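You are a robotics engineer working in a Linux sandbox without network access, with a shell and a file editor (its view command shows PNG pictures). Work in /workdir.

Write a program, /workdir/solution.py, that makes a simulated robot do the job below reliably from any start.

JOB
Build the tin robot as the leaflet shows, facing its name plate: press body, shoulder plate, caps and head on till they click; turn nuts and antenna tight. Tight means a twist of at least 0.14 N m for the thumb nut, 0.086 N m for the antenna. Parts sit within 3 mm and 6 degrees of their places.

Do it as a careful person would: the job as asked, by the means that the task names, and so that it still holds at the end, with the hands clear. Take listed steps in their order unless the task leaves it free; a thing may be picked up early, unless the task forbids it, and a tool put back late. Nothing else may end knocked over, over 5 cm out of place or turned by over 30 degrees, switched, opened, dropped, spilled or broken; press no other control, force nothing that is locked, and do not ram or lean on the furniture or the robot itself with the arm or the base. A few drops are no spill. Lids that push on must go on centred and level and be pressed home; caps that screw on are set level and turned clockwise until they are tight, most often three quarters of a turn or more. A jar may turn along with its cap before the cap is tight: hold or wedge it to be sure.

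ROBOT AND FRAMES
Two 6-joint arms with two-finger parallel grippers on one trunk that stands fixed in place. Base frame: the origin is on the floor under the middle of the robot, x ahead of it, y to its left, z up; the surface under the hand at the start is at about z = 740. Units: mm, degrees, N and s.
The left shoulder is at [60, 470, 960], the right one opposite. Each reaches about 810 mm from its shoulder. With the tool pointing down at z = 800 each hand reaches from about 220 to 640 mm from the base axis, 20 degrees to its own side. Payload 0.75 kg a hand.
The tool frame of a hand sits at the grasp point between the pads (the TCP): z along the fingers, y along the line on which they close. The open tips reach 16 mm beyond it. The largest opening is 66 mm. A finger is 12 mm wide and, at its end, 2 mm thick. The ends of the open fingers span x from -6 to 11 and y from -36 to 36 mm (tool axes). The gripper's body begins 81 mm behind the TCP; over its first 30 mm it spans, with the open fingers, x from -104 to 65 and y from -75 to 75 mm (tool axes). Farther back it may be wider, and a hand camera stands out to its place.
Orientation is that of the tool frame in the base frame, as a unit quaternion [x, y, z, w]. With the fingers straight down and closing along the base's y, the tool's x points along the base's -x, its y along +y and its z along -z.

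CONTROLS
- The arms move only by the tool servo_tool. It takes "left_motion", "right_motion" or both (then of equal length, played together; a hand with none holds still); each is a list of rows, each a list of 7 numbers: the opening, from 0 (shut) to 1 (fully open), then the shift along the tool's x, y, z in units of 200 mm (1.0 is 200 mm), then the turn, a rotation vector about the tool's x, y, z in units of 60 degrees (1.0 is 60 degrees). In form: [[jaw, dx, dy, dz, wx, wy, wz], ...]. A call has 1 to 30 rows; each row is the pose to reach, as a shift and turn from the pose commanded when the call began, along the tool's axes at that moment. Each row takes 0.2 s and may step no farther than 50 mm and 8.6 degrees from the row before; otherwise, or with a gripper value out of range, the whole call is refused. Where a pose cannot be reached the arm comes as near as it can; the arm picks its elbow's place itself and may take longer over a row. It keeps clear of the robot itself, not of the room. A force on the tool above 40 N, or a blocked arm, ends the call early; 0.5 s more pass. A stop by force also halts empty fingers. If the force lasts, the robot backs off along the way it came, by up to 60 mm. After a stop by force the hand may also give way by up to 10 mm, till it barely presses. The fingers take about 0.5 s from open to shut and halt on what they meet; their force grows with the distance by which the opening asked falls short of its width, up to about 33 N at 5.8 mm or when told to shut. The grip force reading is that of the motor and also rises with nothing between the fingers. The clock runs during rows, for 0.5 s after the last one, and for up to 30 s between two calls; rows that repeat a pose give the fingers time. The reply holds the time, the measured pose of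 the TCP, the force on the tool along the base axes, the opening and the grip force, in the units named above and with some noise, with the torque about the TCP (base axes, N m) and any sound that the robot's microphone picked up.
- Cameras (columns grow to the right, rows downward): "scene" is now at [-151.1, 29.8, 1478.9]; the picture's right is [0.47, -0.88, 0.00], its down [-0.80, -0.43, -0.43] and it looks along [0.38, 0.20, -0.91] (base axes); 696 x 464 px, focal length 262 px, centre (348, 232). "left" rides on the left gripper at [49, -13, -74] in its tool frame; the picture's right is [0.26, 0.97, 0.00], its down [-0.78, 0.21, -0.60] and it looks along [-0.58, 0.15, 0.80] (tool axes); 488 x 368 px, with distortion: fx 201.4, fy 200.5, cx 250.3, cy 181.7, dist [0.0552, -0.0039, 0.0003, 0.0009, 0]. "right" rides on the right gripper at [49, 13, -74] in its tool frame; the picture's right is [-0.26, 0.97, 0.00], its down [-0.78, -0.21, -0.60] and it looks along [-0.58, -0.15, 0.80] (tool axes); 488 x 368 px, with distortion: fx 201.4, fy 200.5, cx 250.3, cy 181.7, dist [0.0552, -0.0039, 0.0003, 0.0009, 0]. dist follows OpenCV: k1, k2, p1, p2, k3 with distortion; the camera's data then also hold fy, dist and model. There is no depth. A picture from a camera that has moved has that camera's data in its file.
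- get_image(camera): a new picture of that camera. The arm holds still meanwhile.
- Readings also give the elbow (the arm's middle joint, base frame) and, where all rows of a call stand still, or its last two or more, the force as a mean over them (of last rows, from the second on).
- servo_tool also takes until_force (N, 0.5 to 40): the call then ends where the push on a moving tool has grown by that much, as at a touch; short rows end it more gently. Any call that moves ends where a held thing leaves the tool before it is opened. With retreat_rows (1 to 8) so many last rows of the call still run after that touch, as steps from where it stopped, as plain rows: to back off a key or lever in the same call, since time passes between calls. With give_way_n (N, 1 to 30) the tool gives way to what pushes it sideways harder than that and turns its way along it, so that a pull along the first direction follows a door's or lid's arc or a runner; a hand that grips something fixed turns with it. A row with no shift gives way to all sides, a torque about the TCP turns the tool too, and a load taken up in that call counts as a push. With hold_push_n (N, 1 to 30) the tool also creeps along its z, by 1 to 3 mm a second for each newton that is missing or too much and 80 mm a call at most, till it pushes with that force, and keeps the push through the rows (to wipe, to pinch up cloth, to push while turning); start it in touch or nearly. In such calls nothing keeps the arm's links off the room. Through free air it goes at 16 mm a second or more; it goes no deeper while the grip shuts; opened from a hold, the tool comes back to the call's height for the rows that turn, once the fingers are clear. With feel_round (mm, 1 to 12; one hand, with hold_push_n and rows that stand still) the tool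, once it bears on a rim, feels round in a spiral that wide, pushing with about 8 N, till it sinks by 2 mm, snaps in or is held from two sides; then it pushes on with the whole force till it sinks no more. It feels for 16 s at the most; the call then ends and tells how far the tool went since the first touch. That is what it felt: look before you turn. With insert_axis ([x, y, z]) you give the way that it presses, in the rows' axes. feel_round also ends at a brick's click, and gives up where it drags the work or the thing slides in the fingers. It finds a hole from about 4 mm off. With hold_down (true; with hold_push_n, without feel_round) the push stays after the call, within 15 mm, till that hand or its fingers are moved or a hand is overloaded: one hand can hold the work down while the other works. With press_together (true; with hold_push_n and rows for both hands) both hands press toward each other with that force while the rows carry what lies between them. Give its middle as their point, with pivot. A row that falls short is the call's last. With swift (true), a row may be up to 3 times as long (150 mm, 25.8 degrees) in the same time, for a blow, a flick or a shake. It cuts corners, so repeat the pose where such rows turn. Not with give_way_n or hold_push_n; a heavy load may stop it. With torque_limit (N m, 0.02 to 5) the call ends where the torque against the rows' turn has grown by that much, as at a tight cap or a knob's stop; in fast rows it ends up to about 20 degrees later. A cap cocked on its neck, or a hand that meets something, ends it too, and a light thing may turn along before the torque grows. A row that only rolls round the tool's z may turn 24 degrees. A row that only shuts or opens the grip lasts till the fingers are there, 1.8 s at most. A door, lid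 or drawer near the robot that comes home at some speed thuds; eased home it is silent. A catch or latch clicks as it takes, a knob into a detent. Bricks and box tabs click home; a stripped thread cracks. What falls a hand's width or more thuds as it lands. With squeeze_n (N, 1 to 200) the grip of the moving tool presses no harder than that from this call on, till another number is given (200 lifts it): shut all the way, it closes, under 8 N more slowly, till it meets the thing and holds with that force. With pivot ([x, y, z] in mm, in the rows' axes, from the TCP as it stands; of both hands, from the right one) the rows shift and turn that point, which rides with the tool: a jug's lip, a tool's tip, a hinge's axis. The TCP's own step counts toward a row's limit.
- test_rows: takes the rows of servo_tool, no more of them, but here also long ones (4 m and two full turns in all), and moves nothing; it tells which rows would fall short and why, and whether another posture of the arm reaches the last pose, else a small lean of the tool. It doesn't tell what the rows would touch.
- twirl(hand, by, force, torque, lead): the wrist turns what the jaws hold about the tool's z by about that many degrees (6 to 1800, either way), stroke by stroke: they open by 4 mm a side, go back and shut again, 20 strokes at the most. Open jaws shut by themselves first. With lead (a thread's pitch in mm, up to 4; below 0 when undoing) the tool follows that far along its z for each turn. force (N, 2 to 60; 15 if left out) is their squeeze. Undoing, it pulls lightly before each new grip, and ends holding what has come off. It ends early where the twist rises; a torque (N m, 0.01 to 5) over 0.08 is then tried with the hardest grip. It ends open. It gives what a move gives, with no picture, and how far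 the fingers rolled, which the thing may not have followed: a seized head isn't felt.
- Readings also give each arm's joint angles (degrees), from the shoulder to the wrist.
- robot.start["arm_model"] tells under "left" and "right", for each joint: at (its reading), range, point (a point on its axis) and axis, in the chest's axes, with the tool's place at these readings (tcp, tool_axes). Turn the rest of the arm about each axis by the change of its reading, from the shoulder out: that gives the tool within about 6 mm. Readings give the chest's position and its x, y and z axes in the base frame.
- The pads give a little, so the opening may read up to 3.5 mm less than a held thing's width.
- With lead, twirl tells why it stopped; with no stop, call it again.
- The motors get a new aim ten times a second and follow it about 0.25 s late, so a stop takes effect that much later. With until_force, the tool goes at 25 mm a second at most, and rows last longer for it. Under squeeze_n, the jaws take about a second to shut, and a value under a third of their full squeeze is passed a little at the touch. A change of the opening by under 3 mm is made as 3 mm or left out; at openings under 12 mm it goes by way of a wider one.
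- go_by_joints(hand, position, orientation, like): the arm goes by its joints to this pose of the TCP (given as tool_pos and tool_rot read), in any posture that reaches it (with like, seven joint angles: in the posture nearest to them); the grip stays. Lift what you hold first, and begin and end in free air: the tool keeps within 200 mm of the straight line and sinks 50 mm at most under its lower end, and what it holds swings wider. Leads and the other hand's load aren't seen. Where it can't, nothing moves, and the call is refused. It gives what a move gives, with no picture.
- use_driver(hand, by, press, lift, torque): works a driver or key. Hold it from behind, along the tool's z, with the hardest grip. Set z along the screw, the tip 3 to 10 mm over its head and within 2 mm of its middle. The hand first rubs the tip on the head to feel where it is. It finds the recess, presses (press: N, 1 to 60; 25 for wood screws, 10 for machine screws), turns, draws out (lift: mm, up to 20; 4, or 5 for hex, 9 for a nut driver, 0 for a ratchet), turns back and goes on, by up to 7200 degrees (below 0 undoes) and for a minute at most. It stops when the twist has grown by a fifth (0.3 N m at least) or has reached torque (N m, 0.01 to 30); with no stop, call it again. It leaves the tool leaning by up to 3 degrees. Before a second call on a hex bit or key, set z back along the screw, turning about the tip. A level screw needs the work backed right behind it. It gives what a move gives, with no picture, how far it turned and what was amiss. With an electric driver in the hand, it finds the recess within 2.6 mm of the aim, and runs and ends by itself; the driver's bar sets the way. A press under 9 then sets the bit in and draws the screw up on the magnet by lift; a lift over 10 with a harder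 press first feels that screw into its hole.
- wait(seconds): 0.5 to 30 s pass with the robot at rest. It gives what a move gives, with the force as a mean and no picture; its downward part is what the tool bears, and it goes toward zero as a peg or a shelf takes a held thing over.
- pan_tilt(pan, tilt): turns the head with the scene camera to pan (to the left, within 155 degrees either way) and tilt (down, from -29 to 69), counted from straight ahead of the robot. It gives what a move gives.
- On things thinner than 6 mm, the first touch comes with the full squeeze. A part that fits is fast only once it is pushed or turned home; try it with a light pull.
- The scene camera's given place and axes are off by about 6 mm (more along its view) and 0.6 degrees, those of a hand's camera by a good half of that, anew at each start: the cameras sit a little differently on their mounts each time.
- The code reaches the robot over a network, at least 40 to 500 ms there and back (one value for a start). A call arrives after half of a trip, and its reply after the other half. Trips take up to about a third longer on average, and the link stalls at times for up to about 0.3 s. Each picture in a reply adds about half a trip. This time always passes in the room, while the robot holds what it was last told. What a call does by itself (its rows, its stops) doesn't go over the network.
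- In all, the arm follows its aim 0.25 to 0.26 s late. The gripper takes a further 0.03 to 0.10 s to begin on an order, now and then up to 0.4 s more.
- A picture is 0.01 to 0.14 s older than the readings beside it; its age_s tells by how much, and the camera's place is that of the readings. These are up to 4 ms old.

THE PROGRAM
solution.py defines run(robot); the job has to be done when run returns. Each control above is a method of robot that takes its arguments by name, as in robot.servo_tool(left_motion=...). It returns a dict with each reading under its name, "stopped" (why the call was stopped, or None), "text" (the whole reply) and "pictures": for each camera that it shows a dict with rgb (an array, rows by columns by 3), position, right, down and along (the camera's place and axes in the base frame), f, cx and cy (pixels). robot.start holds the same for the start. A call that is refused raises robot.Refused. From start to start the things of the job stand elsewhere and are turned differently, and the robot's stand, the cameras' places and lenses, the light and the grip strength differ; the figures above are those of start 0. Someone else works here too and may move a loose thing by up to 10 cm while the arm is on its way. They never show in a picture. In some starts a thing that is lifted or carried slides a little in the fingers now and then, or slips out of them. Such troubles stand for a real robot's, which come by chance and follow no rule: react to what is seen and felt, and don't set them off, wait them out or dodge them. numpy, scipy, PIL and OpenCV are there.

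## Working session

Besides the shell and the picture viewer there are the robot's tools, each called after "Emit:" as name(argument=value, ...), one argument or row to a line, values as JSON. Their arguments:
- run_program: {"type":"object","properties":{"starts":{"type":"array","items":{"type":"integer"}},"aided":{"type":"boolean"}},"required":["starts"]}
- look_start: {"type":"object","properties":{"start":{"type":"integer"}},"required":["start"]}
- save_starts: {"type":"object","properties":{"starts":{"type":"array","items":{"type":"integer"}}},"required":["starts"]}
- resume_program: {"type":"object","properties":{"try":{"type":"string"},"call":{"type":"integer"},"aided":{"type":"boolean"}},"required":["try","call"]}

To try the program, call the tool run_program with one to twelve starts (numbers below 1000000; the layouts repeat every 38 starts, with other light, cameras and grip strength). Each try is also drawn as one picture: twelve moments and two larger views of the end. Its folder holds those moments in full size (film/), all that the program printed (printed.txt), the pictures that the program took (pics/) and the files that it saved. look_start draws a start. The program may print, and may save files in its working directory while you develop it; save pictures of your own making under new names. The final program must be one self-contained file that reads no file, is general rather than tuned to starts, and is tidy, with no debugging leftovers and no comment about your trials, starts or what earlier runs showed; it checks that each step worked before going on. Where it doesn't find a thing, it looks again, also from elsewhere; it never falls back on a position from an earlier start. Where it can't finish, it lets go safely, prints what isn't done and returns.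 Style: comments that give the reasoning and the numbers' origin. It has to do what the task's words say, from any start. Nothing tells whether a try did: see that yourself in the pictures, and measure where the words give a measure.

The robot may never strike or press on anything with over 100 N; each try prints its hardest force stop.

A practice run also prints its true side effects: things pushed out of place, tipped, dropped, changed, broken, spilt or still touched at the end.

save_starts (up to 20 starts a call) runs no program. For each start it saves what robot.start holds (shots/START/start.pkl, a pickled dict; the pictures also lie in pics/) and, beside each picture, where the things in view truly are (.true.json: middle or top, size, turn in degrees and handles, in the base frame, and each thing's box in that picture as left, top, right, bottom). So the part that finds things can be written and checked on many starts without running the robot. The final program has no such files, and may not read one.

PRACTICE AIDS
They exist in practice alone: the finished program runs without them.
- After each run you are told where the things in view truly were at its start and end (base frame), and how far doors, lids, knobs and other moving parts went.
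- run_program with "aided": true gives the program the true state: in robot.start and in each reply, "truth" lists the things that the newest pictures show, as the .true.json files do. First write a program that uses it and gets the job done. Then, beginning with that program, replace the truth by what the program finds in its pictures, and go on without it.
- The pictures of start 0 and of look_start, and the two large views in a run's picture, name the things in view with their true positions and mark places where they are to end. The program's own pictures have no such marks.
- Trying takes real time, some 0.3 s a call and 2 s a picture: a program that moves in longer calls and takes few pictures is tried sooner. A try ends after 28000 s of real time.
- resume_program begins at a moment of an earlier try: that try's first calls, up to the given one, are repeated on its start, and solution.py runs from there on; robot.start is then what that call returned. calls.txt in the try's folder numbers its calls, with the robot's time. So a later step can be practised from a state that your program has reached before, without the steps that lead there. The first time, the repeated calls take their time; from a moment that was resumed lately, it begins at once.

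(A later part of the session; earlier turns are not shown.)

```bash
cd /workdir; cat src/e_arm.py src/f_scene.py
```

```text
# ---------------------------------------------------------------------------
# Moving an arm. Targets are true poses of the tool; the commands lead them by
# the joints' sag and friction.
# ---------------------------------------------------------------------------

class Trouble(Exception):
    """A step did not go as meant; the message says what was seen or felt."""


def floats(values):
    return np.asarray(values, float).tolist()


def finger_balls():
    """Balls (x, y, z, radius) that fill the finger on the tool's +y side, with its pad at y = 0."""
    balls = []
    for z in (15.2, 12, 8, 3, -4, -13, -24, -37, -52, -70):
        t = min((16.2 - z) / 71.2, 1)
        inner, outer = 6.8 * t, 1.8 + 29.2 * t
        r = (outer - inner) / 2
        balls += [(x, inner + r, z, r) for x in np.linspace(-1.3 - 24.7 * t + r, 8.6 + 16 * t - r, 3)]
    return np.array(balls)


FINGER_BALLS = finger_balls()
# The rail, the large camera, the small camera and the motors, each about 5 mm over size.
PALM_BALLS = np.array([(x, y, -99, 24) for x in (-16, 16) for y in (-55, -28, 0, 28, 55)]
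                      + [(-80, 0, -112, 36), (-48, 0, -128, 30), (52, -11, -84, 20), (52, 11, -84, 20),
                         (0, 0, -138, 42), (0, 0, -178, 42)], float)


def moved(T, balls):
    return np.c_[apply(T, balls[:, :3]), balls[:, 3]]


class Arm:
    ROW_SHIFT, ROW_TURN = 48.0, 8.2     # Just under what servo_tool allows a row.
    FULL, GIRTH = 66.0, 45.0            # The largest opening, and the radius of the arm's links.
    # Degrees that each joint gives for 1 N m, from the torque that is read against the joints' lag.
    GIVE = np.array([0.17, 0.135, 0.14, 0.7, 0.7, 4.0])

    def __init__(self, robot, side, belief):
        self.robot, self.side, self.belief = robot, side, belief
        self.linkage = Linkage(robot.start, side)
        self.tool = belief.add(TrueTool(self.linkage), TrueTool.SPREAD)
        self.take(robot.start)
        self.picture = Picture(robot.start['pictures'][side])
        self.told_mount = inv(self.linkage.tool(self.q)) @ self.picture.read
        self.mount = belief.add(Guess(self.told_mount), [2.5, 2.5, 3.5, 0.3, 0.3, 0.3])
        self.jaw, self.held, self.other = self.FULL, None, None
        self.bias, self.clicks = np.zeros(6), 0
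        self.lose_aim()

    @property
    def q(self):
        return self.tool.q

    @property
    def T(self):
        return self.tool.link()[0]

    def refine(self, q, read):
        """The joints are read to 0.1 degree, nearly 1 mm at the hand; the tool's pose tells them ten times finer."""
        T, slopes = self.linkage.slopes(q)
        q = q + np.linalg.solve(slopes.T @ slopes + 0.1 * np.eye(6), slopes.T @ to_step(inv(T) @ read))
        if self.q is not None:
            keep = np.r_[np.ones(18), np.full(6, math.exp(-np.abs(q - self.q).sum() / 150 - 0.002))]
            self.tool.value = self.tool.value * keep
            self.belief.loosen(self.tool, TrueTool.SPREAD * np.sqrt(1 - keep ** 2), keep)
        self.tool.q = q

    def take(self, reply):
        """Takes over the readings of a reply."""
        own = {key[len(self.side) + 1:]: value for key, value in reply.items() if key.startswith(self.side + '_')}
        self.refine(np.delete(own['joint angles'], 2), pose(own['tool_pos'], Rotation.from_quat(own['tool_rot']).as_matrix()))
        self.opening, self.grip_force = own['opening'], own['gripper_force']
        self.force = np.array(own.get('mean force', own['contact_force']), float)
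        self.twist = -self.T[:3, 2] @ own['ft_torque']      # Positive where something resists a clockwise roll.

    def call(self, control, **arguments):
        try:
            reply = getattr(self.robot, control)(**arguments)
        except self.robot.Refused as refusal:
            raise Trouble('%s was refused: %s' % (control, refusal))
        self.take(reply)
        self.other.take(reply)
        self.text = reply['text']
        self.clicks += 'heard' in self.text and any(sound in self.text.split('heard')[1] for sound in ('snap', 'click'))
        self.stopped = reply['stopped'] or next((key for key in reply if 'out of reach' in key), None)

    def shoot(self):
        self.picture = Picture(self.robot.get_image(camera=self.side)['pictures'][self.side], self.picture.table_tint)
        self.refine(self.q, self.picture.read @ inv(self.told_mount))
        return self.picture

    def balls(self, q=None, opening=None):
        """Balls that fill the arm; those of the fingers come first."""
        q = self.q if q is None else q
        T, _, points = self.linkage.frames(q + self.tool.value[:6])
        finger = FINGER_BALLS + [0, (self.opening if opening is None else opening) / 2, 0, 0]
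        links = np.r_[np.linspace(points[3], points[2], 7), np.linspace(points[2], points[1], 5)[1:3]]
        return np.r_[moved(self.tool.at(q)[0], np.r_[finger, finger * [1, -1, 1, 1], PALM_BALLS]),
                     np.c_[links, np.full(len(links), self.GIRTH)]]

    def posture(self, T, near=None, spare=4.0):
        """The readings for a true pose, or None. The wrist stays bent one way, clear of its dead point,
        and the elbow keeps 16 degrees of bend; `spare` degrees are left to the joints' limits."""
        found = [q for q in self.tool.readings(T, spare) if q[4] > 4 + 2 * spare and abs(q[3]) < 110
                 and q[2] - self.linkage.kink > 8 + 2 * spare]
        return found[0] if found and (near is None or np.abs(found[0] - near).max() < 60) else None

    def line(self, poses, step, near):
        """Readings along straight lines through true poses, `step` mm apart."""
        path = [near]
        for A, B in zip([poses[0]] + poses, poses):
            span = to_step(inv(A) @ B)
            n = math.ceil(max(np.linalg.norm(span[:3]) / step, np.linalg.norm(span[3:]) / min(6, 1 + step / 3), 1))
            for k in range(1, n + 1):
                path.append(self.posture(blend(A, B, k / n), path[-1], 0.5))
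                if path[-1] is None:
                    raise Trouble('a straight move is out of reach of the %s arm' % self.side)
        return path[1:]

    def command(self, q, lean):
        """The command that brings the joints to rest at q, when they come from the sides that `lean` tells."""
        sag, drag = self.linkage.sag_and_drag(q)
        return q - sag + lean * drag - self.bias

    def lose_aim(self):
        """After a call that set its own course, the command is taken to be where the arm would rest."""
        self.lean, self.sure = np.zeros(6), False
        self.aim = self.command(self.q, self.lean)

    def regain_aim(self):
        """Rows count from the last command, which a move by the joints makes known again. In free air only."""
        T = self.linkage.tool(self.aim)
        self.call('go_by_joints', hand=self.side, position=floats(T[:3, 3]), like=floats(np.insert(self.aim, 2, 0)),
                  orientation=floats(Rotation.from_matrix(T[:3, :3]).as_quat()))
        self.sure = not self.stopped

    def split(self, aims):
        """Puts in as many commands as it takes to keep each step within the limits of a row."""
        out, last = [], self.aim
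        for aim in aims:
            n = 1
            while True:
                between = np.linspace(last, aim, n + 1)
                poses = [self.linkage.tool(q) for q in between]
                steps = np.array([to_step(inv(A) @ B) for A, B in zip(poses, poses[1:])])
                excess = max(np.linalg.norm(steps[:, :3], axis=1).max() / self.ROW_SHIFT,
                             np.linalg.norm(steps[:, 3:], axis=1).max() / self.ROW_TURN)
                if excess <= 1:
                    break
                n = max(n + 1, int(n * excess))
            out += list(between[1:])
            last = aim
        return out

    def play(self, aims, jaw=None, **options):
        """Sends rows through these commands, with the opening in mm. Any early end is a Trouble."""
        self.jaw = self.jaw if jaw is None else min(jaw, self.FULL)
        aims = self.split(aims)
        while aims:
            start = inv(self.linkage.tool(self.aim))
            steps = np.array([to_step(start @ self.linkage.tool(aim)) for aim in aims[:30]])
            # A rotation vector wraps round at 180 degrees, so a call ends before that.
            steps = steps[np.logical_and.accumulate(np.linalg.norm(steps[:, 3:], axis=1) < 170)]
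            rows = np.c_[np.full(len(steps), self.jaw / self.FULL), steps / np.repeat([200, 60], 3)]
            self.call('servo_tool', **{self.side + '_motion': floats(rows)}, **options)
            self.aim, aims = aims[len(rows) - 1], aims[len(rows):]
            note_joints(self)
            if self.stopped:
                self.lose_aim()
                raise Trouble('the %s arm was stopped: %s' % (self.side, self.stopped))

    def lead(self, path, last):
        """The commands that draw the joints along a path of readings; a joint that hardly moves keeps its lean."""
        aims = []
        for q in path:
            moving = np.abs(q - last) > 0.15
            self.lean, last = np.where(moving, np.sign(q - last), self.lean), np.where(moving, q, last)
            aims.append(self.command(q, self.lean))
        return aims

    def glide(self, *poses, step=20.0, jaw=None):
        """Moves along straight lines."""
        self.play(self.lead(self.line([self.T, *poses], step, self.q)[1:], self.q), jaw)

    def land(self, start, end, step, jaw=None, free=True):
        """Moves from `start` to `end` so that it arrives within a millimetre.

        A joint stops anywhere within its band of friction, unless it is drawn there from a known side.
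        So every joint is first wound back beyond that band. A landing in free air also teaches the bias."""
        path = self.line([start, end], step, self.q)
        travel = path[-1] - path[0]
        self.lean = np.where(np.abs(travel) > [0.5, 0.1, 0.1, 0.5, 0.5, 0.5], np.sign(travel), [1, 1, 1, 1, 0, 1])
        back = self.command(path[0], -self.lean) - self.lean * np.maximum(0.3 - 0.3 * np.abs(travel), 0)
        self.play([back, back] + [self.command(q, self.lean) for q in path[1:]], jaw)
        if free and self.sure:
            self.bias += 0.3 * np.clip(self.q - path[-1], -0.4, 0.4)

    def bend(self, force):
        """What to add to the command for the tool to push with this force (N, base axes) and in no other way."""
        T, axes, points = self.linkage.frames(self.q)
        return self.GIVE * (np.cross(axes, T[:3, 3] - points) @ force) / 1000

    def grip(self, jaw, **options):
        self.play([self.aim], jaw, **options)

    def roll(self, by, rate, **options):
        """Turns the wrist alone, clockwise by so many degrees, `rate` to a row. Returns whether it was stopped."""
        count = max(math.ceil(abs(by) / rate), 1)
        rows = [[self.jaw / self.FULL, 0, 0, 0, 0, 0, float(by * k / count / 60)] for k in range(1, count + 1)]
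        self.call('servo_tool', **{self.side + '_motion': rows}, **options)
        self.aim = self.aim + [0, 0, 0, 0, 0, by * self.linkage.sign]
        if self.stopped:
            self.lose_aim()
        return bool(self.stopped)


# ---------------------------------------------------------------------------
# What the program knows of the table, and how the arms move over it.
# ---------------------------------------------------------------------------

def downward(point, yaw=0.0, pitch=0.0):
    """A tool pointing down with its camera behind it as it faces `yaw`; `pitch` swings the fingers ahead."""
    return shift(*point) @ turn(Z, yaw) @ turn(Y, 180 - pitch)


def raised(T, height):
    return shift(0, 0, height) @ T


class Part:
    """A thing on the table, in a hand or in its place; its chain leads from the base frame to it."""

    def __init__(self, kind):
        self.kind, self.shape = kind, SHAPES[kind]
        self.guess, self.links = None, []       # It has no guess while it is missing.
        self.host = None                        # The part or arm that it rides on.
        self.built = kind == 'stand'
        self.ups = RESTS[kind][:1]              # Which of its directions may be upward.

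    @property
    def chain(self):
        host = self.host
        return ([] if host is None else [host.tool] if isinstance(host, Arm) else host.chain) + self.links

    @property
    def root(self):
        return self.host.root if isinstance(self.host, Part) else self

    @property
    def T(self):
        return follow(self.chain)[0]

    @property
    def centre(self):
        return apply(self.T, self.shape.centre)


class Scene:
    def __init__(self, robot):
        self.robot, self.belief = robot, Belief()
        self.left, self.right = self.arms = [Arm(robot, side, self.belief) for side in ('left', 'right')]
        self.left.other, self.right.other = self.right, self.left
        self.fixtures = [(np.eye(4), DECK)]     # The poses and shapes of what is only in the way.
        self.table = None                       # The outline of the table's top, as far as it was seen.
        self.kit = [Part(kind) for kind in SHAPES for _ in range(2 if kind in TWINS else 1)]
        for part in self.kit:
            if part.kind in RACKED:
                self.put(part, self.first('rack'), shift(*RACKED[part.kind]), [1, 0.5, 0.5, 2, 1, 1])
        for arm in self.arms:
            self.belief.fit(self.fingers(arm, arm, 1.0), (14, 8, 4, 2))

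    @property
    def parts(self):
        """The parts whose places are known."""
        return [part for part in self.kit if part.root.guess]

    def first(self, kind):
        return next(part for part in self.kit if part.kind == kind)

    def put(self, part, host, T, spread, about=None):
        """Gives the part a new guess: T in the frame of its host, which is a part, an arm or None for the table.

        The spread counts along the host's axes, and its turns are about the part's middle or the point `about`."""
        self.forget(part)
        middle = shift(*(apply(T, part.shape.centre) if about is None else about))
        part.guess = self.belief.add(Guess(middle), spread)
        part.host, part.links = host, [part.guess, inv(middle) @ T]
        if host in self.arms:
            host.held = part

    def lay(self, part, T, slack=3.0, spin=4.0):
        self.put(part, None, T, [slack, slack, 0.15, 0.1, 0.1, spin])
        part.ups = [T[2, :3]]

    def forget(self, part):
        self.belief.drop(part.guess)
        if part.host in self.arms:
            part.host.held = None
        part.guess, part.links, part.host = None, [], None

    def lose(self, part):
        """A part that fell or was struck may lie any way up."""
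        self.forget(part)
        part.ups = RESTS[part.kind]

    # Looking.

    def fingers(self, viewer, arm, weight=0.0):
        chain = [Back(viewer.mount)] + ([] if arm is viewer else [Back(viewer.tool), arm.tool])
        return [Sighting(viewer.picture, FINGERS[s], chain + [shift(0, s * arm.opening / 2, 0)], weight) for s in BOTH]

    def sightings(self, viewer, wanted):
        """The wanted parts as the viewer's last picture should show them, followed by all that may hide them."""
        eye = [Back(viewer.mount), Back(viewer.tool)]
        found = [Sighting(viewer.picture, part.shape, eye + part.chain) for part in wanted]
        found += [Sighting(viewer.picture, part.shape, eye + part.chain, 0.0) for part in self.parts if part not in wanted]
        found += [Sighting(viewer.picture, PALM, eye + [viewer.other.tool], 0.0)]
        return found + self.fingers(viewer, viewer) + self.fingers(viewer, viewer.other)

    def snap(self, viewer, parts, reach):
        """Shifts the guesses so that the parts cover the right colours, up to `reach` pixels away."""
        sightings = self.sightings(viewer, parts)
        offset, _ = best_shift(sightings, reach)
        first = sightings[0]
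        chain = first.chain + [shift(*first.shape.centre)]
        T, cov = follow(chain)[0], self.belief.cov
        ray = viewer.picture.rays(viewer.picture.project(T[:3, 3]) + offset)[0]
        self.belief.pin(chain, pose(ray * np.linalg.norm(T[:3, 3]), T), [1.5, 1.5, 1.5, 99, 99, 99])
        self.belief.cov = cov

    def fit(self, viewers, parts, reaches=(6, 3, 2), search=0):
        """Fits the parts to the viewers' last pictures. Returns the share of each part's edges that was found.

        A part that isn't found must not bend the calibration, so the fit is then made again without it."""
        saved = self.belief.save()
        if search:
            self.snap(viewers[0], parts, search)
        views = [self.sightings(viewer, parts) for viewer in viewers]
        jump = self.belief.fit([s for view in views for s in view], reaches)
        seen = {part: sum(view[k].seen for view in views) for k, part in enumerate(parts)}
        found = {part: sum(view[k].seen * view[k].support for view in views) / max(seen[part], 8)
                 for k, part in enumerate(parts)}
        note_fit(self, viewers, views, parts, found, seen, jump)
        self.hidden = [part for part in parts if seen[part] < 8]
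        good = [part for part in parts if found[part] > FOUND or part in self.hidden]
        if len(good) < len(parts):
            self.belief.restore(saved)
            if good:
                self.belief.fit([s for viewer in viewers for s in self.sightings(viewer, good)], reaches)
        return found

    def look(self, viewers, parts, **how):
        for viewer in viewers:
            viewer.shoot()
        return self.fit(viewers, parts, **how)

    def aimed(self, arm, point, axes, distance, spot=(0, -0.2)):
        """The tool's pose with these axes that has the point in view just beyond the fingertips."""
        return pose(point - axes[:3, :3] @ apply(arm.mount.value, unit([*spot, 1]) * distance), axes)

    # Keeping clear.

    def obstacles(self, skip=()):
        return [(part.T, part.shape) for part in self.parts
                if part not in skip and not isinstance(part.host, Arm)] + self.fixtures

    def load(self, arm):
        """The balls of what the arm holds, in the tool's axes."""
        return moved(inv(arm.T) @ arm.held.T, arm.held.shape.balls) if arm.held else np.zeros((0, 4))

    def gaps(self, arm, balls, obstacles, others=None):
        """How far each ball is from the table, the obstacles, the arm's own foot and the other arm (up to 30 mm)."""
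        P, r = balls[:, :3], balls[:, 3]
        gaps = np.minimum(P[:, 2] - TABLE_Z - r, 30)
        for T, shape in obstacles:
            gaps = np.minimum(gaps, shape.gaps(apply(inv(T), P), r))
        foot = np.linalg.norm(P[:, :2] - arm.linkage.shoulder[:2], axis=1) - r - 110
        gaps = np.minimum(gaps, np.where(r < Arm.GIRTH, np.maximum(foot, P[:, 2] - r - arm.linkage.shoulder[2] - 50), 30))
        if others is None:
            others = np.r_[arm.other.balls(), moved(arm.other.T, self.load(arm.other))]
        if len(others):
            # The robot refuses moves that bring its arms within some 20 mm of each other.
            gaps = np.minimum(gaps, (cdist(P, others[:, :3]) - others[:, 3]).min(1) - r - 20)
        return gaps

    def free(self, arm, corners, obstacles, margin, ends=(0, -1)):
        """Whether a path of readings keeps the margin clear of everything, or as much as its given ends allow."""
        path = [corners[0]]
        for a, b in zip(corners, corners[1:]):
            path += list(np.linspace(a, b, 2 + int((np.abs(b - a) * [10, 10, 7, 4, 4, 2]).sum() / 14))[1:])
        load, opening = self.load(arm), max(arm.opening, arm.jaw)
        balls = np.array([np.r_[arm.balls(q, opening), moved(arm.tool.at(q)[0], load)] for q in path])
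        gaps = self.gaps(arm, balls.reshape(-1, 4), obstacles).reshape(len(path), -1)
        wanted = np.full(gaps.shape, margin)
        for end in ends:
            away = np.linalg.norm(balls[..., :3] - balls[end, :, :3], axis=2)
            wanted = np.minimum(wanted, gaps[end].min() - 1.5 + 0.12 * away)
        return (gaps >= wanted).all()

    def exits(self, arm, q, height, obstacles, margin):
        """Yields free ways from q up to a height: straight up, toward the shoulder or out to a side."""
        T = arm.tool.at(q)[0]
        inward = heading(arm.linkage.shoulder - T[:3, 3])
        for angle, length in ((0, 0), (0, 50), (90, 60), (-90, 60), (180, 60), (0, 120), (60, 130), (-60, 130), (0, 220)):
            aside = shift(*(turn(Z, inward + angle)[:3, 0] * length))
            low, top = (arm.posture(aside @ raised(T, max(z - T[2, 3], 0)), q, 1.0) for z in (0, height))
            for way in ([q, top], [q, low, top]):
                if all(p is not None for p in way) and self.free(arm, way, obstacles, margin, [0]):
                    yield way
                    break

    def route(self, arm, goal):
        """The lowest free path: a part that slips has the least way to fall."""
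        obstacles = self.obstacles()
        for margin in (15.0, 7.0):
            if self.free(arm, [arm.q, goal], obstacles, margin):
                return [goal]
            for height in (815, 860, 910, 970, 1040, 1120):
                ups, downs = (list(islice(self.exits(arm, q, height, obstacles, margin), 3)) for q in (arm.q, goal))
                for up, down in product(ups, downs):
                    if self.free(arm, [up[-1], down[-1]], obstacles, margin):
                        return up[1:] + down[::-1]
        return None

    def travel(self, arm, goal, jaw=None):
        """Takes the arm through free air to these readings; the other arm makes way if need be."""
        if goal is None:
            raise Trouble('a place is out of reach of the %s arm' % arm.side)
        if not arm.sure:
            arm.regain_aim()
        corners = self.route(arm, goal)
        if corners is None and not self.parked(arm.other) and not arm.other.held:
            self.park(arm.other)
            corners = self.route(arm, goal)
        if corners is None:
            raise Trouble('no free way was found for the %s arm' % arm.side)
        aims, last = [], arm.q
        for q in corners:
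            if np.abs(q - last).max() > 0.2 or q is goal:
                # The arm follows 0.25 s late; a repeated row keeps it from cutting the corner.
                aims += arm.lead([q], last) * (1 if q is goal else 2)
                last = q
        arm.play(aims, jaw)

    def rest_posture(self, arm):
        """High up and on the arm's own side, with the wrist rolled as it is."""
        inward = -np.sign(arm.linkage.shoulder[1])
        return np.array([arm.linkage.sign * inward * 10, -12, 100, 0, 85, arm.q[5]])

    def parked(self, arm):
        return np.abs(arm.q - self.rest_posture(arm)).max() < 4

    def park(self, arm):
        if not self.parked(arm):
            goal = self.rest_posture(arm)
            if self.route(arm, goal) is None:
                raise Trouble('the %s arm has no free way out' % arm.side)
            self.travel(arm, goal)

    def watch(self, viewer, point, subjects, worker_postures=()):
        """Brings the viewer's camera to where it sees the most of the subjects from the side, clear of the other arm."""
        worker, obstacles = viewer.other, self.obstacles()
        others = np.concatenate([worker.balls(q) for q in [worker.q, *worker_postures]]
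                                + [moved(worker.T, self.load(worker))])
        facing = heading(point - viewer.linkage.shoulder)
        sightings = [s for s in self.sightings(viewer, subjects) if s.chain[1:2] and isinstance(s.chain[1], Back)]
        places = [follow(s.chain[2:])[0] for s in sightings]
        own, options = self.fingers(viewer, viewer), []
        for yaw in facing + np.arange(-75, 76, 15):
            for pitch in (45, 30, 15, 60):
                for distance in (190, 215, 240, 280):
                    T = self.aimed(viewer, point, downward(point, yaw, pitch), distance)
                    q = viewer.posture(T)
                    if q is None or self.gaps(viewer, viewer.balls(q), obstacles, others).min() < 12:
                        continue
                    for s, place in zip(sightings, places):
                        s.chain = [inv(T @ viewer.mount.value) @ place]
                    lay_out(sightings + own, 5)
                    merit = np.sqrt([s.weights.sum() for s in sightings[:len(subjects)]]).prod() ** (1 / len(subjects))
                    options.append((merit * (1 - np.abs(q - viewer.q).sum() / 3000), q))
                    break
        for _, q in sorted(options, key=lambda option: -option[0])[:4]:
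            if self.route(viewer, q) is not None:
                self.travel(viewer, q, Arm.FULL)
                return True
        return False
```

```bash
cd /workdir; cat src/g_find.py
```

```text
# ---------------------------------------------------------------------------
# Finding the parts: the scene camera shows where something lies, and a hand's camera what it is.
# ---------------------------------------------------------------------------

def grown(mask, by):
    return cv2.dilate(mask.astype(np.uint8), cv2.getStructuringElement(cv2.MORPH_ELLIPSE, (2 * by + 1,) * 2)) > 0


def opened(mask, size):
    """The mask without what is thinner than `size` pixels."""
    return ndimage.binary_opening(mask, np.ones((size, size)))


def islands(mask):
    """The mask's connected pieces, the largest first, each as an array of pixels (column, row)."""
    labels, count = ndimage.label(mask, np.ones((3, 3)))
    return sorted((np.argwhere(labels == k + 1)[:, ::-1] for k in range(count)), key=len, reverse=True)


def posed(family, P):
    return [(P @ T, shape) for T, shape in family]


class View:
    """A picture with its camera's pose C, for comparing whole areas of colour."""

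    def __init__(self, picture, C):
        self.picture, self.C, self.gains = picture, C, {}
        self.grid = np.dstack(np.meshgrid(np.arange(picture.width), np.arange(picture.height)))
        self.rays = (picture.rays(self.grid) @ C[:3, :3].T).reshape(picture.height, picture.width, 3)
        # A hole or a small black thing takes on the hue round it, but it is darker than any shadow.
        light = picture.tint[..., 2]
        self.pit = ramp(ndimage.grey_closing(light, 13) - light, 0.3, 0.7)
        self.bare = ramp(np.hypot(*np.moveaxis(picture.tint[..., :2], 2, 0)), 0.16, 0.07) * ramp(light, -1.3, -0.9) * (1 - self.pit)
        self.green = self.bare > 0.4

    def ground(self, uv, height=0.0):
        """Where the pixels lie on a level this far above the table."""
        rays = self.picture.rays(uv) @ self.C[:3, :3].T
        return self.C[:3, 3] + rays * (TABLE_Z + height - self.C[2, 3]) / np.minimum(rays[:, 2:], -0.05)

    def pixels(self, points):
        return self.picture.project(apply(inv(self.C), points))

    def paint(self, bodies, window=np.s_[:, :], margin=0.0):
        """The colours that these posed shapes would show in a window of the picture; -1 where there is none."""
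        rays = self.rays[window].reshape(-1, 3)
        depth, colours = (TABLE_Z - 10 - self.C[2, 3]) / np.minimum(rays[:, 2], -1e-6), np.full(len(rays), -1)
        for T, shape in bodies:
            d, c = (shape if margin else shape.painted).cast(apply(inv(T), self.C[:3, 3]), rays @ T[:3, :3], margin)
            colours[d < depth] = c[d < depth]
            depth = np.minimum(depth, d)
        return colours.reshape(self.rays[window].shape[:2])

    def window(self, bodies, samples=999):
        """The part of the picture that holds the shapes, thinned out to about so many samples a side."""
        uv = self.pixels(np.concatenate([apply(T, shape.vertices) for T, shape in bodies]))
        low, high = (np.clip(c, 0, [self.picture.width, self.picture.height]).astype(int) for c in (uv.min(0) - 1, uv.max(0) + 2))
        step = 1 + (high - low).max() // samples
        return np.s_[low[1]:high[1]:step, low[0]:high[0]:step]

    def gain(self, colour):
        """What a pixel says for a shape that has this colour there: 1.3 if it has it too, -1 if it is bare table."""
        if colour not in self.gains:
            like = self.picture.likeness
            if colour == HOLE:
                # A hole shows its dark wall or the table, but not the bright paint round it.
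                gain = 0.3 + np.maximum(1 - np.max([like(c) for c in (RED, BLUE, YELLOW, ORANGE)], axis=0), self.pit)
            elif colour == BLACK:
                gain = 0.3 + np.maximum(like(colour), self.pit) - 1.3 * self.bare
            else:
                # Steel mirrors the table, so the table's colour says less against it.
                gain = 0.3 + like(colour) * (1 - self.pit) - (0.7 if colour == STEEL else 1.3) * self.bare
            self.gains[colour] = gain.astype(np.float32)
        return self.gains[colour]


class Draft:
    """One answer to what a blob is: a part with its riders, at the pose P."""

    def __init__(self, part, family, rest, P):
        self.part, self.family, self.rest, self.P = part, family, rest, P

    def settle(self, view, blob):
        """Slides the draft to where it explains the most. Returns False if its size or main colour rules it out."""
        # The first pass only centres it, since its size in the picture changes with its place.
        for nudges in ([0], np.linspace(-0.4, 0.4, 9)):
            bodies = posed(self.family, self.P)
            window = view.window(bodies, 3 * len(nudges) + 10)
            colours, area = view.paint(bodies, window), window[0].step ** 2
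            uv, colours = view.grid[window][colours >= 0], colours[colours >= 0]
            main = np.bincount(np.r_[colours, TABLE]).argmax()
            # Of a steel part, the blob may hold no more than the face that doesn't mirror the table.
            if not (0.35 < len(uv) * area / len(blob) < (5 if main == STEEL else 2.8)
                    and view.picture.likeness(main)[blob[:, 1], blob[:, 0]].mean() > 0.12):
                return False
            shifts = blob.mean(0) - uv.mean(0) + np.array(list(product(nudges, nudges))) * math.sqrt(len(uv) * area)
            gains = area * sum(sample(view.gain(c), uv[colours == c][:, None] + shifts).sum(0) for c in np.unique(colours))
            self.gain = gains.max()
            self.move(view, view.pixels(apply(self.P, self.part.shape.centre)) + shifts[gains.argmax()], self.P)
        return True

    def move(self, view, uv, P):
        """Lays the draft on the table with its middle at a pixel, turned as P is."""
        M = P @ inv(self.rest)
        spot = view.ground(uv, apply(self.rest, self.part.shape.centre)[2] - TABLE_Z)[0]
        self.P = shift(*spot[:2]) @ turn(Z, heading([M[0, 0] + M[1, 1], M[1, 0] - M[0, 1]])) @ self.rest

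    def sharpen(self, view, fingers):
        """Fits the draft's edges, with some freedom off the table for a camera that isn't calibrated yet."""
        middle = shift(*apply(self.P, self.part.shape.centre))
        guess = Guess(middle)
        sightings = [Sighting(view.picture, shape, [inv(view.C), guess, inv(middle) @ T]) for T, shape in posed(self.family, self.P)]
        Belief((guess, [4, 4, 5, 2, 2, 9])).fit(sightings + fingers, (8, 4, 2))
        self.support = max(s.support for s in sightings)
        self.show(view, guess.value @ inv(middle) @ self.P)

    def show(self, view, fitted):
        """Paints the draft at the pose that was fitted, and sums up what the picture says for it."""
        self.fitted, bodies = fitted, posed(self.family, fitted)
        self.move(view, view.pixels(apply(fitted, self.part.shape.centre)), fitted)
        window = view.window(bodies)
        self.colours = np.full(view.green.shape, -1)
        self.colours[window] = view.paint(bodies, window)
        self.gain = sum(view.gain(c)[self.colours == c].sum() for c in np.unique(self.colours) if c >= 0)
        self.quality = self.gain / 1.3 / max((self.colours >= 0).sum(), 1)
        return self

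    def reversed(self, view):
        """The draft turned end for end within the same outline, so that only its marks can tell the two apart."""
        middle = self.part.shape.centre
        fitted = self.fitted @ shift(*middle) @ turn(self.rest[2, :3], 180) @ shift(*-middle)
        return Draft(self.part, self.family, self.rest, None).show(view, fitted)

    def same(self, other):
        if other.rest is not self.rest:
            return False
        repeat = REPEAT.get(self.part.kind, 360) if abs(self.rest[2, 2]) > 0.9 else 180 if self.part.kind in ENDS_ALIKE else 360
        return abs(wrap(heading((self.P @ inv(other.P))[:3, 0]) * 360 / repeat)) * repeat / 360 < 20

    def lead_over(self, other, view):
        """How many pixels speak for this draft against the other, leaving out slivers along the edges."""
        differ = opened(self.colours != other.colours, 2)
        own, rival = self.colours[differ], other.colours[differ]
        # Brightness counts for a third, as it changes with the shade.
        mine, theirs, seen = (tint * [1, 1, 0.3] for tint in (TINTS[own], TINTS[rival], view.picture.tint[differ]))
        votes = ((2 * seen - mine - theirs) * (mine - theirs)).sum(1) / (((mine - theirs) ** 2).sum(1) + 1e-6)
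        holes = (own == HOLE) * 1 - (rival == HOLE)
        return np.where(holes, holes * (2 * view.pit[differ] - 1), np.clip(votes, -1, 1)).sum()


class Finder(Scene):
    # Till the parts are found, the hands stay above the tallest of them, the stand's rods.
    UNKNOWN = (shift(500, 0, TABLE_Z), Shape(box(1000, 2000, 0, 100, BLACK)))
    SURE = 12       # A wrong draft leads by a few pixels at the most.
    sought = ()     # The parts that the last search did not find.

    def family(self, root):
        return [(inv(root.T) @ part.T, part.shape) for part in self.kit if part.root is root]

    def missing(self):
        return [part for part in self.kit if part.host is None and not part.guess]

    def identify(self, view, blob, fingers):
        """The draft that explains the blob best, with its lead over the next best; None if there is none."""
        ways = {(part.kind, *(up.round(1) + 0)): (part, up) for part in self.kit if part.host is None for up in part.ups}
        drafts = []
        for part, up in ways.values():
            family, rest = self.family(part), resting(part.shape, up)
            for yaw in range(0, REPEAT.get(part.kind, 360) if abs(up[2]) > 0.9 else 360, 15):
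                draft = Draft(part, family, rest, None)
                draft.move(view, blob.mean(0), turn(Z, yaw) @ rest)
                if draft.settle(view, blob):
                    drafts.append(draft)
                elif yaw == 0:
                    break
        best = []
        for draft in sorted(drafts, key=lambda draft: -draft.gain):
            if (sum(other.rest is draft.rest for other in best) < 4 and len(best) < 12
                    and draft.gain > 0.4 * max([other.gain for other in best] + [0]) and not any(map(draft.same, best))):
                best.append(draft)
        for draft in best:
            draft.sharpen(view, fingers)
        best = sorted((draft for draft in best if draft.support > 0.45), key=lambda draft: -draft.gain)
        best[1:1] = [draft.reversed(view) for draft in best[:1]]
        best = [draft for k, draft in enumerate(best) if not any(map(draft.same, best[:k]))]
        for draft in best:
            draft.lead = min((draft.lead_over(other, view) for other in best if other is not draft), default=99)
        note_drafts(view, blob, best)
        return max(best, key=lambda draft: draft.lead, default=None)

    def beyond_table(self, points):
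        return (points[..., :2] @ self.table[:, :2].T + self.table[:, 2]).max(-1)

    def scan(self, arm, point, hunches):
        """Finds what the arm's last picture shows besides the known parts.

        A thing that is partly hidden, or that could as well be another, waits for a better view. If there
        is such a thing near the point, its place is returned, and what it seems to be is added to `hunches`."""
        picture, C = arm.picture, arm.T @ arm.mount.value
        known = sorted((part for part in self.parts if not isinstance(part.root.host, Arm)
                        and 0 < apply(inv(C), part.centre)[2] < 330
                        and picture.inside(picture.project(apply(inv(C), part.centre)))), key=lambda part: -part.shape.radius)
        if known:
            found = self.fit([arm], known, (8, 4, 2), 20)
            known = [part for part in known if found[part] > FOUND or part in self.hidden or part.built]
        view, fingers = View(picture, arm.T @ arm.mount.value), self.fingers(arm, arm)
        hiding = [(view.C @ follow(s.chain)[0], s.shape) for s in fingers] + [f for f in self.fixtures if f is not self.UNKNOWN]
        blocked = grown(view.paint(hiding, margin=1.0) >= 0, 3) | ~picture.inside(view.grid, 2)
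        blocked |= self.beyond_table(view.ground(view.grid)).reshape(blocked.shape) > 60
        rest = ~view.green & ~blocked & (view.paint([(part.T, part.shape) for part in known], margin=3.0) < 0)
        tried = []

        def blobs(mask):
            for blob in islands(opened(mask, 2)):
                spot = view.ground(blob.mean(0), 12)[0]
                # The smallest part covers 200 square millimetres, and steel may show only by half.
                if (len(blob) > 30 and len(blob) * (apply(inv(view.C), spot)[2] / picture.f[0]) ** 2 > 100
                        and np.linalg.norm(spot - view.C[:3, 3]) < 330 and self.beyond_table(spot) < 10):
                    yield blob, spot, np.linalg.norm(view.ground(blob, 12) - point, axis=1).min() < 35

        # Things that overlap in the picture are told apart by their colours.
        for colour in (None, BLUE, RED, YELLOW, WOOD, BLACK, None):
            for blob, spot, wanted in blobs(rest if colour is None else rest & (picture.likeness(colour) > 0.5)):
                if not self.missing() or any(np.linalg.norm(spot - other) < 8 for other in tried):
                    continue
                tried.append(spot)
                draft = self.identify(view, blob, fingers)
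                # A piece of a large part can look like a small one, so a small one has to be seen whole.
                if (not draft or draft.lead <= self.SURE and not wanted
                        or grown(blocked, 1)[draft.colours >= 0].mean() > 0.2 * (draft.part.shape.radius > 45)):
                    continue
                part = self.adopt(arm, draft, known)
                if part and draft.lead > self.SURE:
                    known += [member for member in self.kit if member.root is part]
                    rest &= ~grown(draft.colours >= 0, 3)
                    note('  found', part.kind, part.centre, part.T[2, :3], heading(part.T[:3, 0]))
                elif part:
                    hunches.append((draft.lead, part, part.T))
                    self.forget(part)
        return next((spot for _, spot, wanted in blobs(rest) if wanted and self.missing()), None)

    def adopt(self, arm, draft, seen):
        """Takes the draft for a known part of its kind that should be near there, or else for a missing one."""
        kin = [part for part in self.kit if part.kind == draft.part.kind and part.host is None and part not in seen]
        spot = apply(draft.P, draft.part.shape.centre)
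        kin = [part for part in kin if part.guess and np.linalg.norm(part.centre - spot) < 45] + [part for part in kin if not part.guess]
        if not kin:
            return None
        part, saved = kin[0], self.belief.save()
        before = dict(vars(part))
        self.lay(part, draft.P, 25, 10)
        # The right shape has some 70 to 85 % of its edges in the picture, a wrong one up to 55 %.
        if self.fit([arm], [member for member in self.kit if member.root is part], (4, 2))[part] > 0.6:
            return part
        self.belief.restore(saved)
        vars(part).update(before)
        return None

    def viewpoint(self, arm, point, yaws, pitches):
        facing = heading(point - arm.linkage.shoulder)
        for yaw, pitch, distance in product(yaws, pitches, (225, 255, 290)):
            q = arm.posture(self.aimed(arm, point, downward(point, facing + yaw, pitch), distance, (0, -0.4)))
            if q is not None and self.gaps(arm, arm.balls(q, Arm.FULL), self.obstacles(), ()).min() > 15:
                return q
        return None

    def inspect(self, point):
        """Looks at a point from above, then from round about, till it is clear what lies there."""
        arms = sorted(self.arms, key=lambda arm: np.linalg.norm(point - arm.linkage.shoulder) + 120 * self.parked(arm))
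        arm = next((arm for arm in arms if self.viewpoint(arm, point, (0, 25, -25), (0, 12, 25, 40)) is not None), None)
        if arm is None:
            return
        self.park(arm.other)
        hunches, aslant = [], (30, 20, 10, 0)
        for yaws, pitches in (((0, 25, -25), (0, 12, 25, 40)), ((60, 40), aslant), ((-60, -40), aslant), ((0, 15, -15), aslant),
                              ((130, 100), aslant), ((-130, -100), aslant)):
            q = self.viewpoint(arm, point, yaws, pitches)
            if q is not None:
                self.travel(arm, q, Arm.FULL)
                arm.shoot()
                note_view(self, arm, point)
                point = self.scan(arm, point, hunches)
                if point is None:
                    return
        for _, part, T in sorted(hunches, key=lambda hunch: -hunch[0])[:1]:
            if not part.guess:
                note('  hunch', part.kind, T[:3, 3])
                self.lay(part, T, 6, 4)

    def overview(self):
        """A picture of the whole table, with the pixels that the arms cover."""
        picture = Picture(self.robot.get_image(camera='scene')['pictures']['scene'])
        view = View(picture, picture.read)
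        view.arms = np.zeros_like(view.green)
        for *centre, radius in np.concatenate([arm.balls() for arm in self.arms]):
            way = centre - view.C[:3, 3]
            view.arms |= view.rays @ unit(way) > math.cos((radius + 25) / np.linalg.norm(way))
        return view

    def map_table(self, view):
        """The table is the hull of the largest green area, and the leaflet the largest white area on it."""
        top = cv2.convexHull(islands(opened(view.green, 3))[0].astype(np.int32))
        self.table = ConvexHull(view.ground(top)[:, :2]).equations
        tint = view.picture.tint
        white = (tint[..., 0] + tint[..., 1] > 0.15) & (np.abs(tint[..., 0] - tint[..., 1]) < 0.2) & (tint[..., 2] > 0.05)
        white &= cv2.fillConvexPoly(np.zeros(white.shape, np.uint8), top, 1) > 0
        sheet = islands(ndimage.binary_closing(white, np.ones((3, 3))))[0]
        foot = view.ground([(u, sheet[sheet[:, 0] == u, 1].max() + 0.5) for u in np.unique(sheet[:, 0])])
        # Parts in front of the leaflet notch its foot line, so the line that the most points lie on is taken.
        lines = [(a, unit(b - a)) for a, b in zip(foot, foot[len(foot) // 3:])]
        near = max((np.abs(np.cross(way, foot - a)[:, 2]) < 6 for a, way in lines), key=np.sum)
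        slope, offset = np.polyfit(foot[near, 1], foot[near, 0], 1)
        y = (foot[near, 1].min() + foot[near, 1].max()) / 2
        self.fixtures.append((shift(slope * y + offset, y, TABLE_Z) @ turn(Z, -heading([1, slope])), LEAFLET))

    def gone(self, view, part):
        """Whether the scene picture shows bare table where the part should be, give or take 15 mm."""
        bodies = posed(self.family(part), part.T)
        window = view.window(bodies)
        own = view.paint(bodies, window) >= 0
        return own.any() and grown(opened(~view.green, 2), 4)[window][own].mean() < 0.4

    def leads(self, view):
        """Points at which the scene picture shows something besides the known parts."""
        known = view.paint([body for body in self.obstacles() if body is not self.UNKNOWN], margin=9.0) >= 0
        inside = self.beyond_table(view.ground(view.grid)).reshape(known.shape) < -8
        blobs = islands(opened(~view.green & inside & ~known & ~view.arms, 2))
        return [view.ground(blob.mean(0), 12)[0] for blob in blobs if len(blob) > 7]

    def blind_spots(self, view):
        """Points round which the scene picture doesn't show all of the table, the most hidden first."""
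        grid = np.array(list(product(range(220, 800, 95), range(-650, 800, 95), [TABLE_Z + 12])))
        round_about = (grid[:, None] + np.array(list(product(*[range(-45, 46, 15)] * 2, [-12])))).reshape(-1, 3)
        free = self.beyond_table(round_about) < 0
        for T, shape in self.obstacles():
            if shape is not self.UNKNOWN[1]:
                free &= shape.gaps(apply(inv(T), round_about + 5 * Z), np.zeros(len(free))) > 12
        hidden = (sample(~view.green * np.float32(1), view.pixels(round_about)) * free).reshape(len(grid), -1).mean(1)
        return [grid[k] for k in np.argsort(-hidden) if hidden[k] > 0.03]

    def take_stock(self, needed):
        """Checks that the loose parts are still where they were, and looks for the missing ones.

        Only for the parts that are `needed` does it also search what the scene camera can't see."""
        if self.table is not None:
            view = self.overview()
            for part in self.parts:
                if part.host is None and self.gone(view, part):
                    note('gone', part.kind, part.centre)
                    self.forget(part)
        if not any(part in needed or part not in self.sought for part in self.missing()):
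            return
        for arm in self.arms:
            self.park(arm)
        self.left.call('pan_tilt', pan=0, tilt=50)
        view, visited = self.overview(), [self.left.T[:3, 3]]
        if self.table is None:
            self.map_table(view)

        def fresh(points):
            return [p for p in points if cdist([p], visited).min() > 20
                    and min(np.linalg.norm((p - arm.linkage.shoulder)[:2]) for arm in self.arms) < 800]

        self.fixtures.append(self.UNKNOWN)
        try:
            while self.missing():
                points = sorted(fresh(self.leads(view)), key=lambda p: np.linalg.norm(p - visited[-1]))
                if not points and any(part in needed for part in self.missing()):
                    points = fresh(self.blind_spots(view))
                if not points:
                    break
                visited.append(points[0])
                note('lead', points[0], len(points), [part.kind for part in self.missing()][:4])
                self.inspect(points[0])
        finally:
            self.fixtures.pop()
        self.sought = self.missing()
        for part in self.sought:
            self.lose(part)

    def seek(self, arm, part):
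        """The part is not where it was thought to be; it may still be in the picture."""
        point, root = part.centre, part.root
        self.forget(root)
        self.scan(arm, point, [])
        if not root.guess:
            raise Trouble('the %s is not where it was' % root.kind)
```

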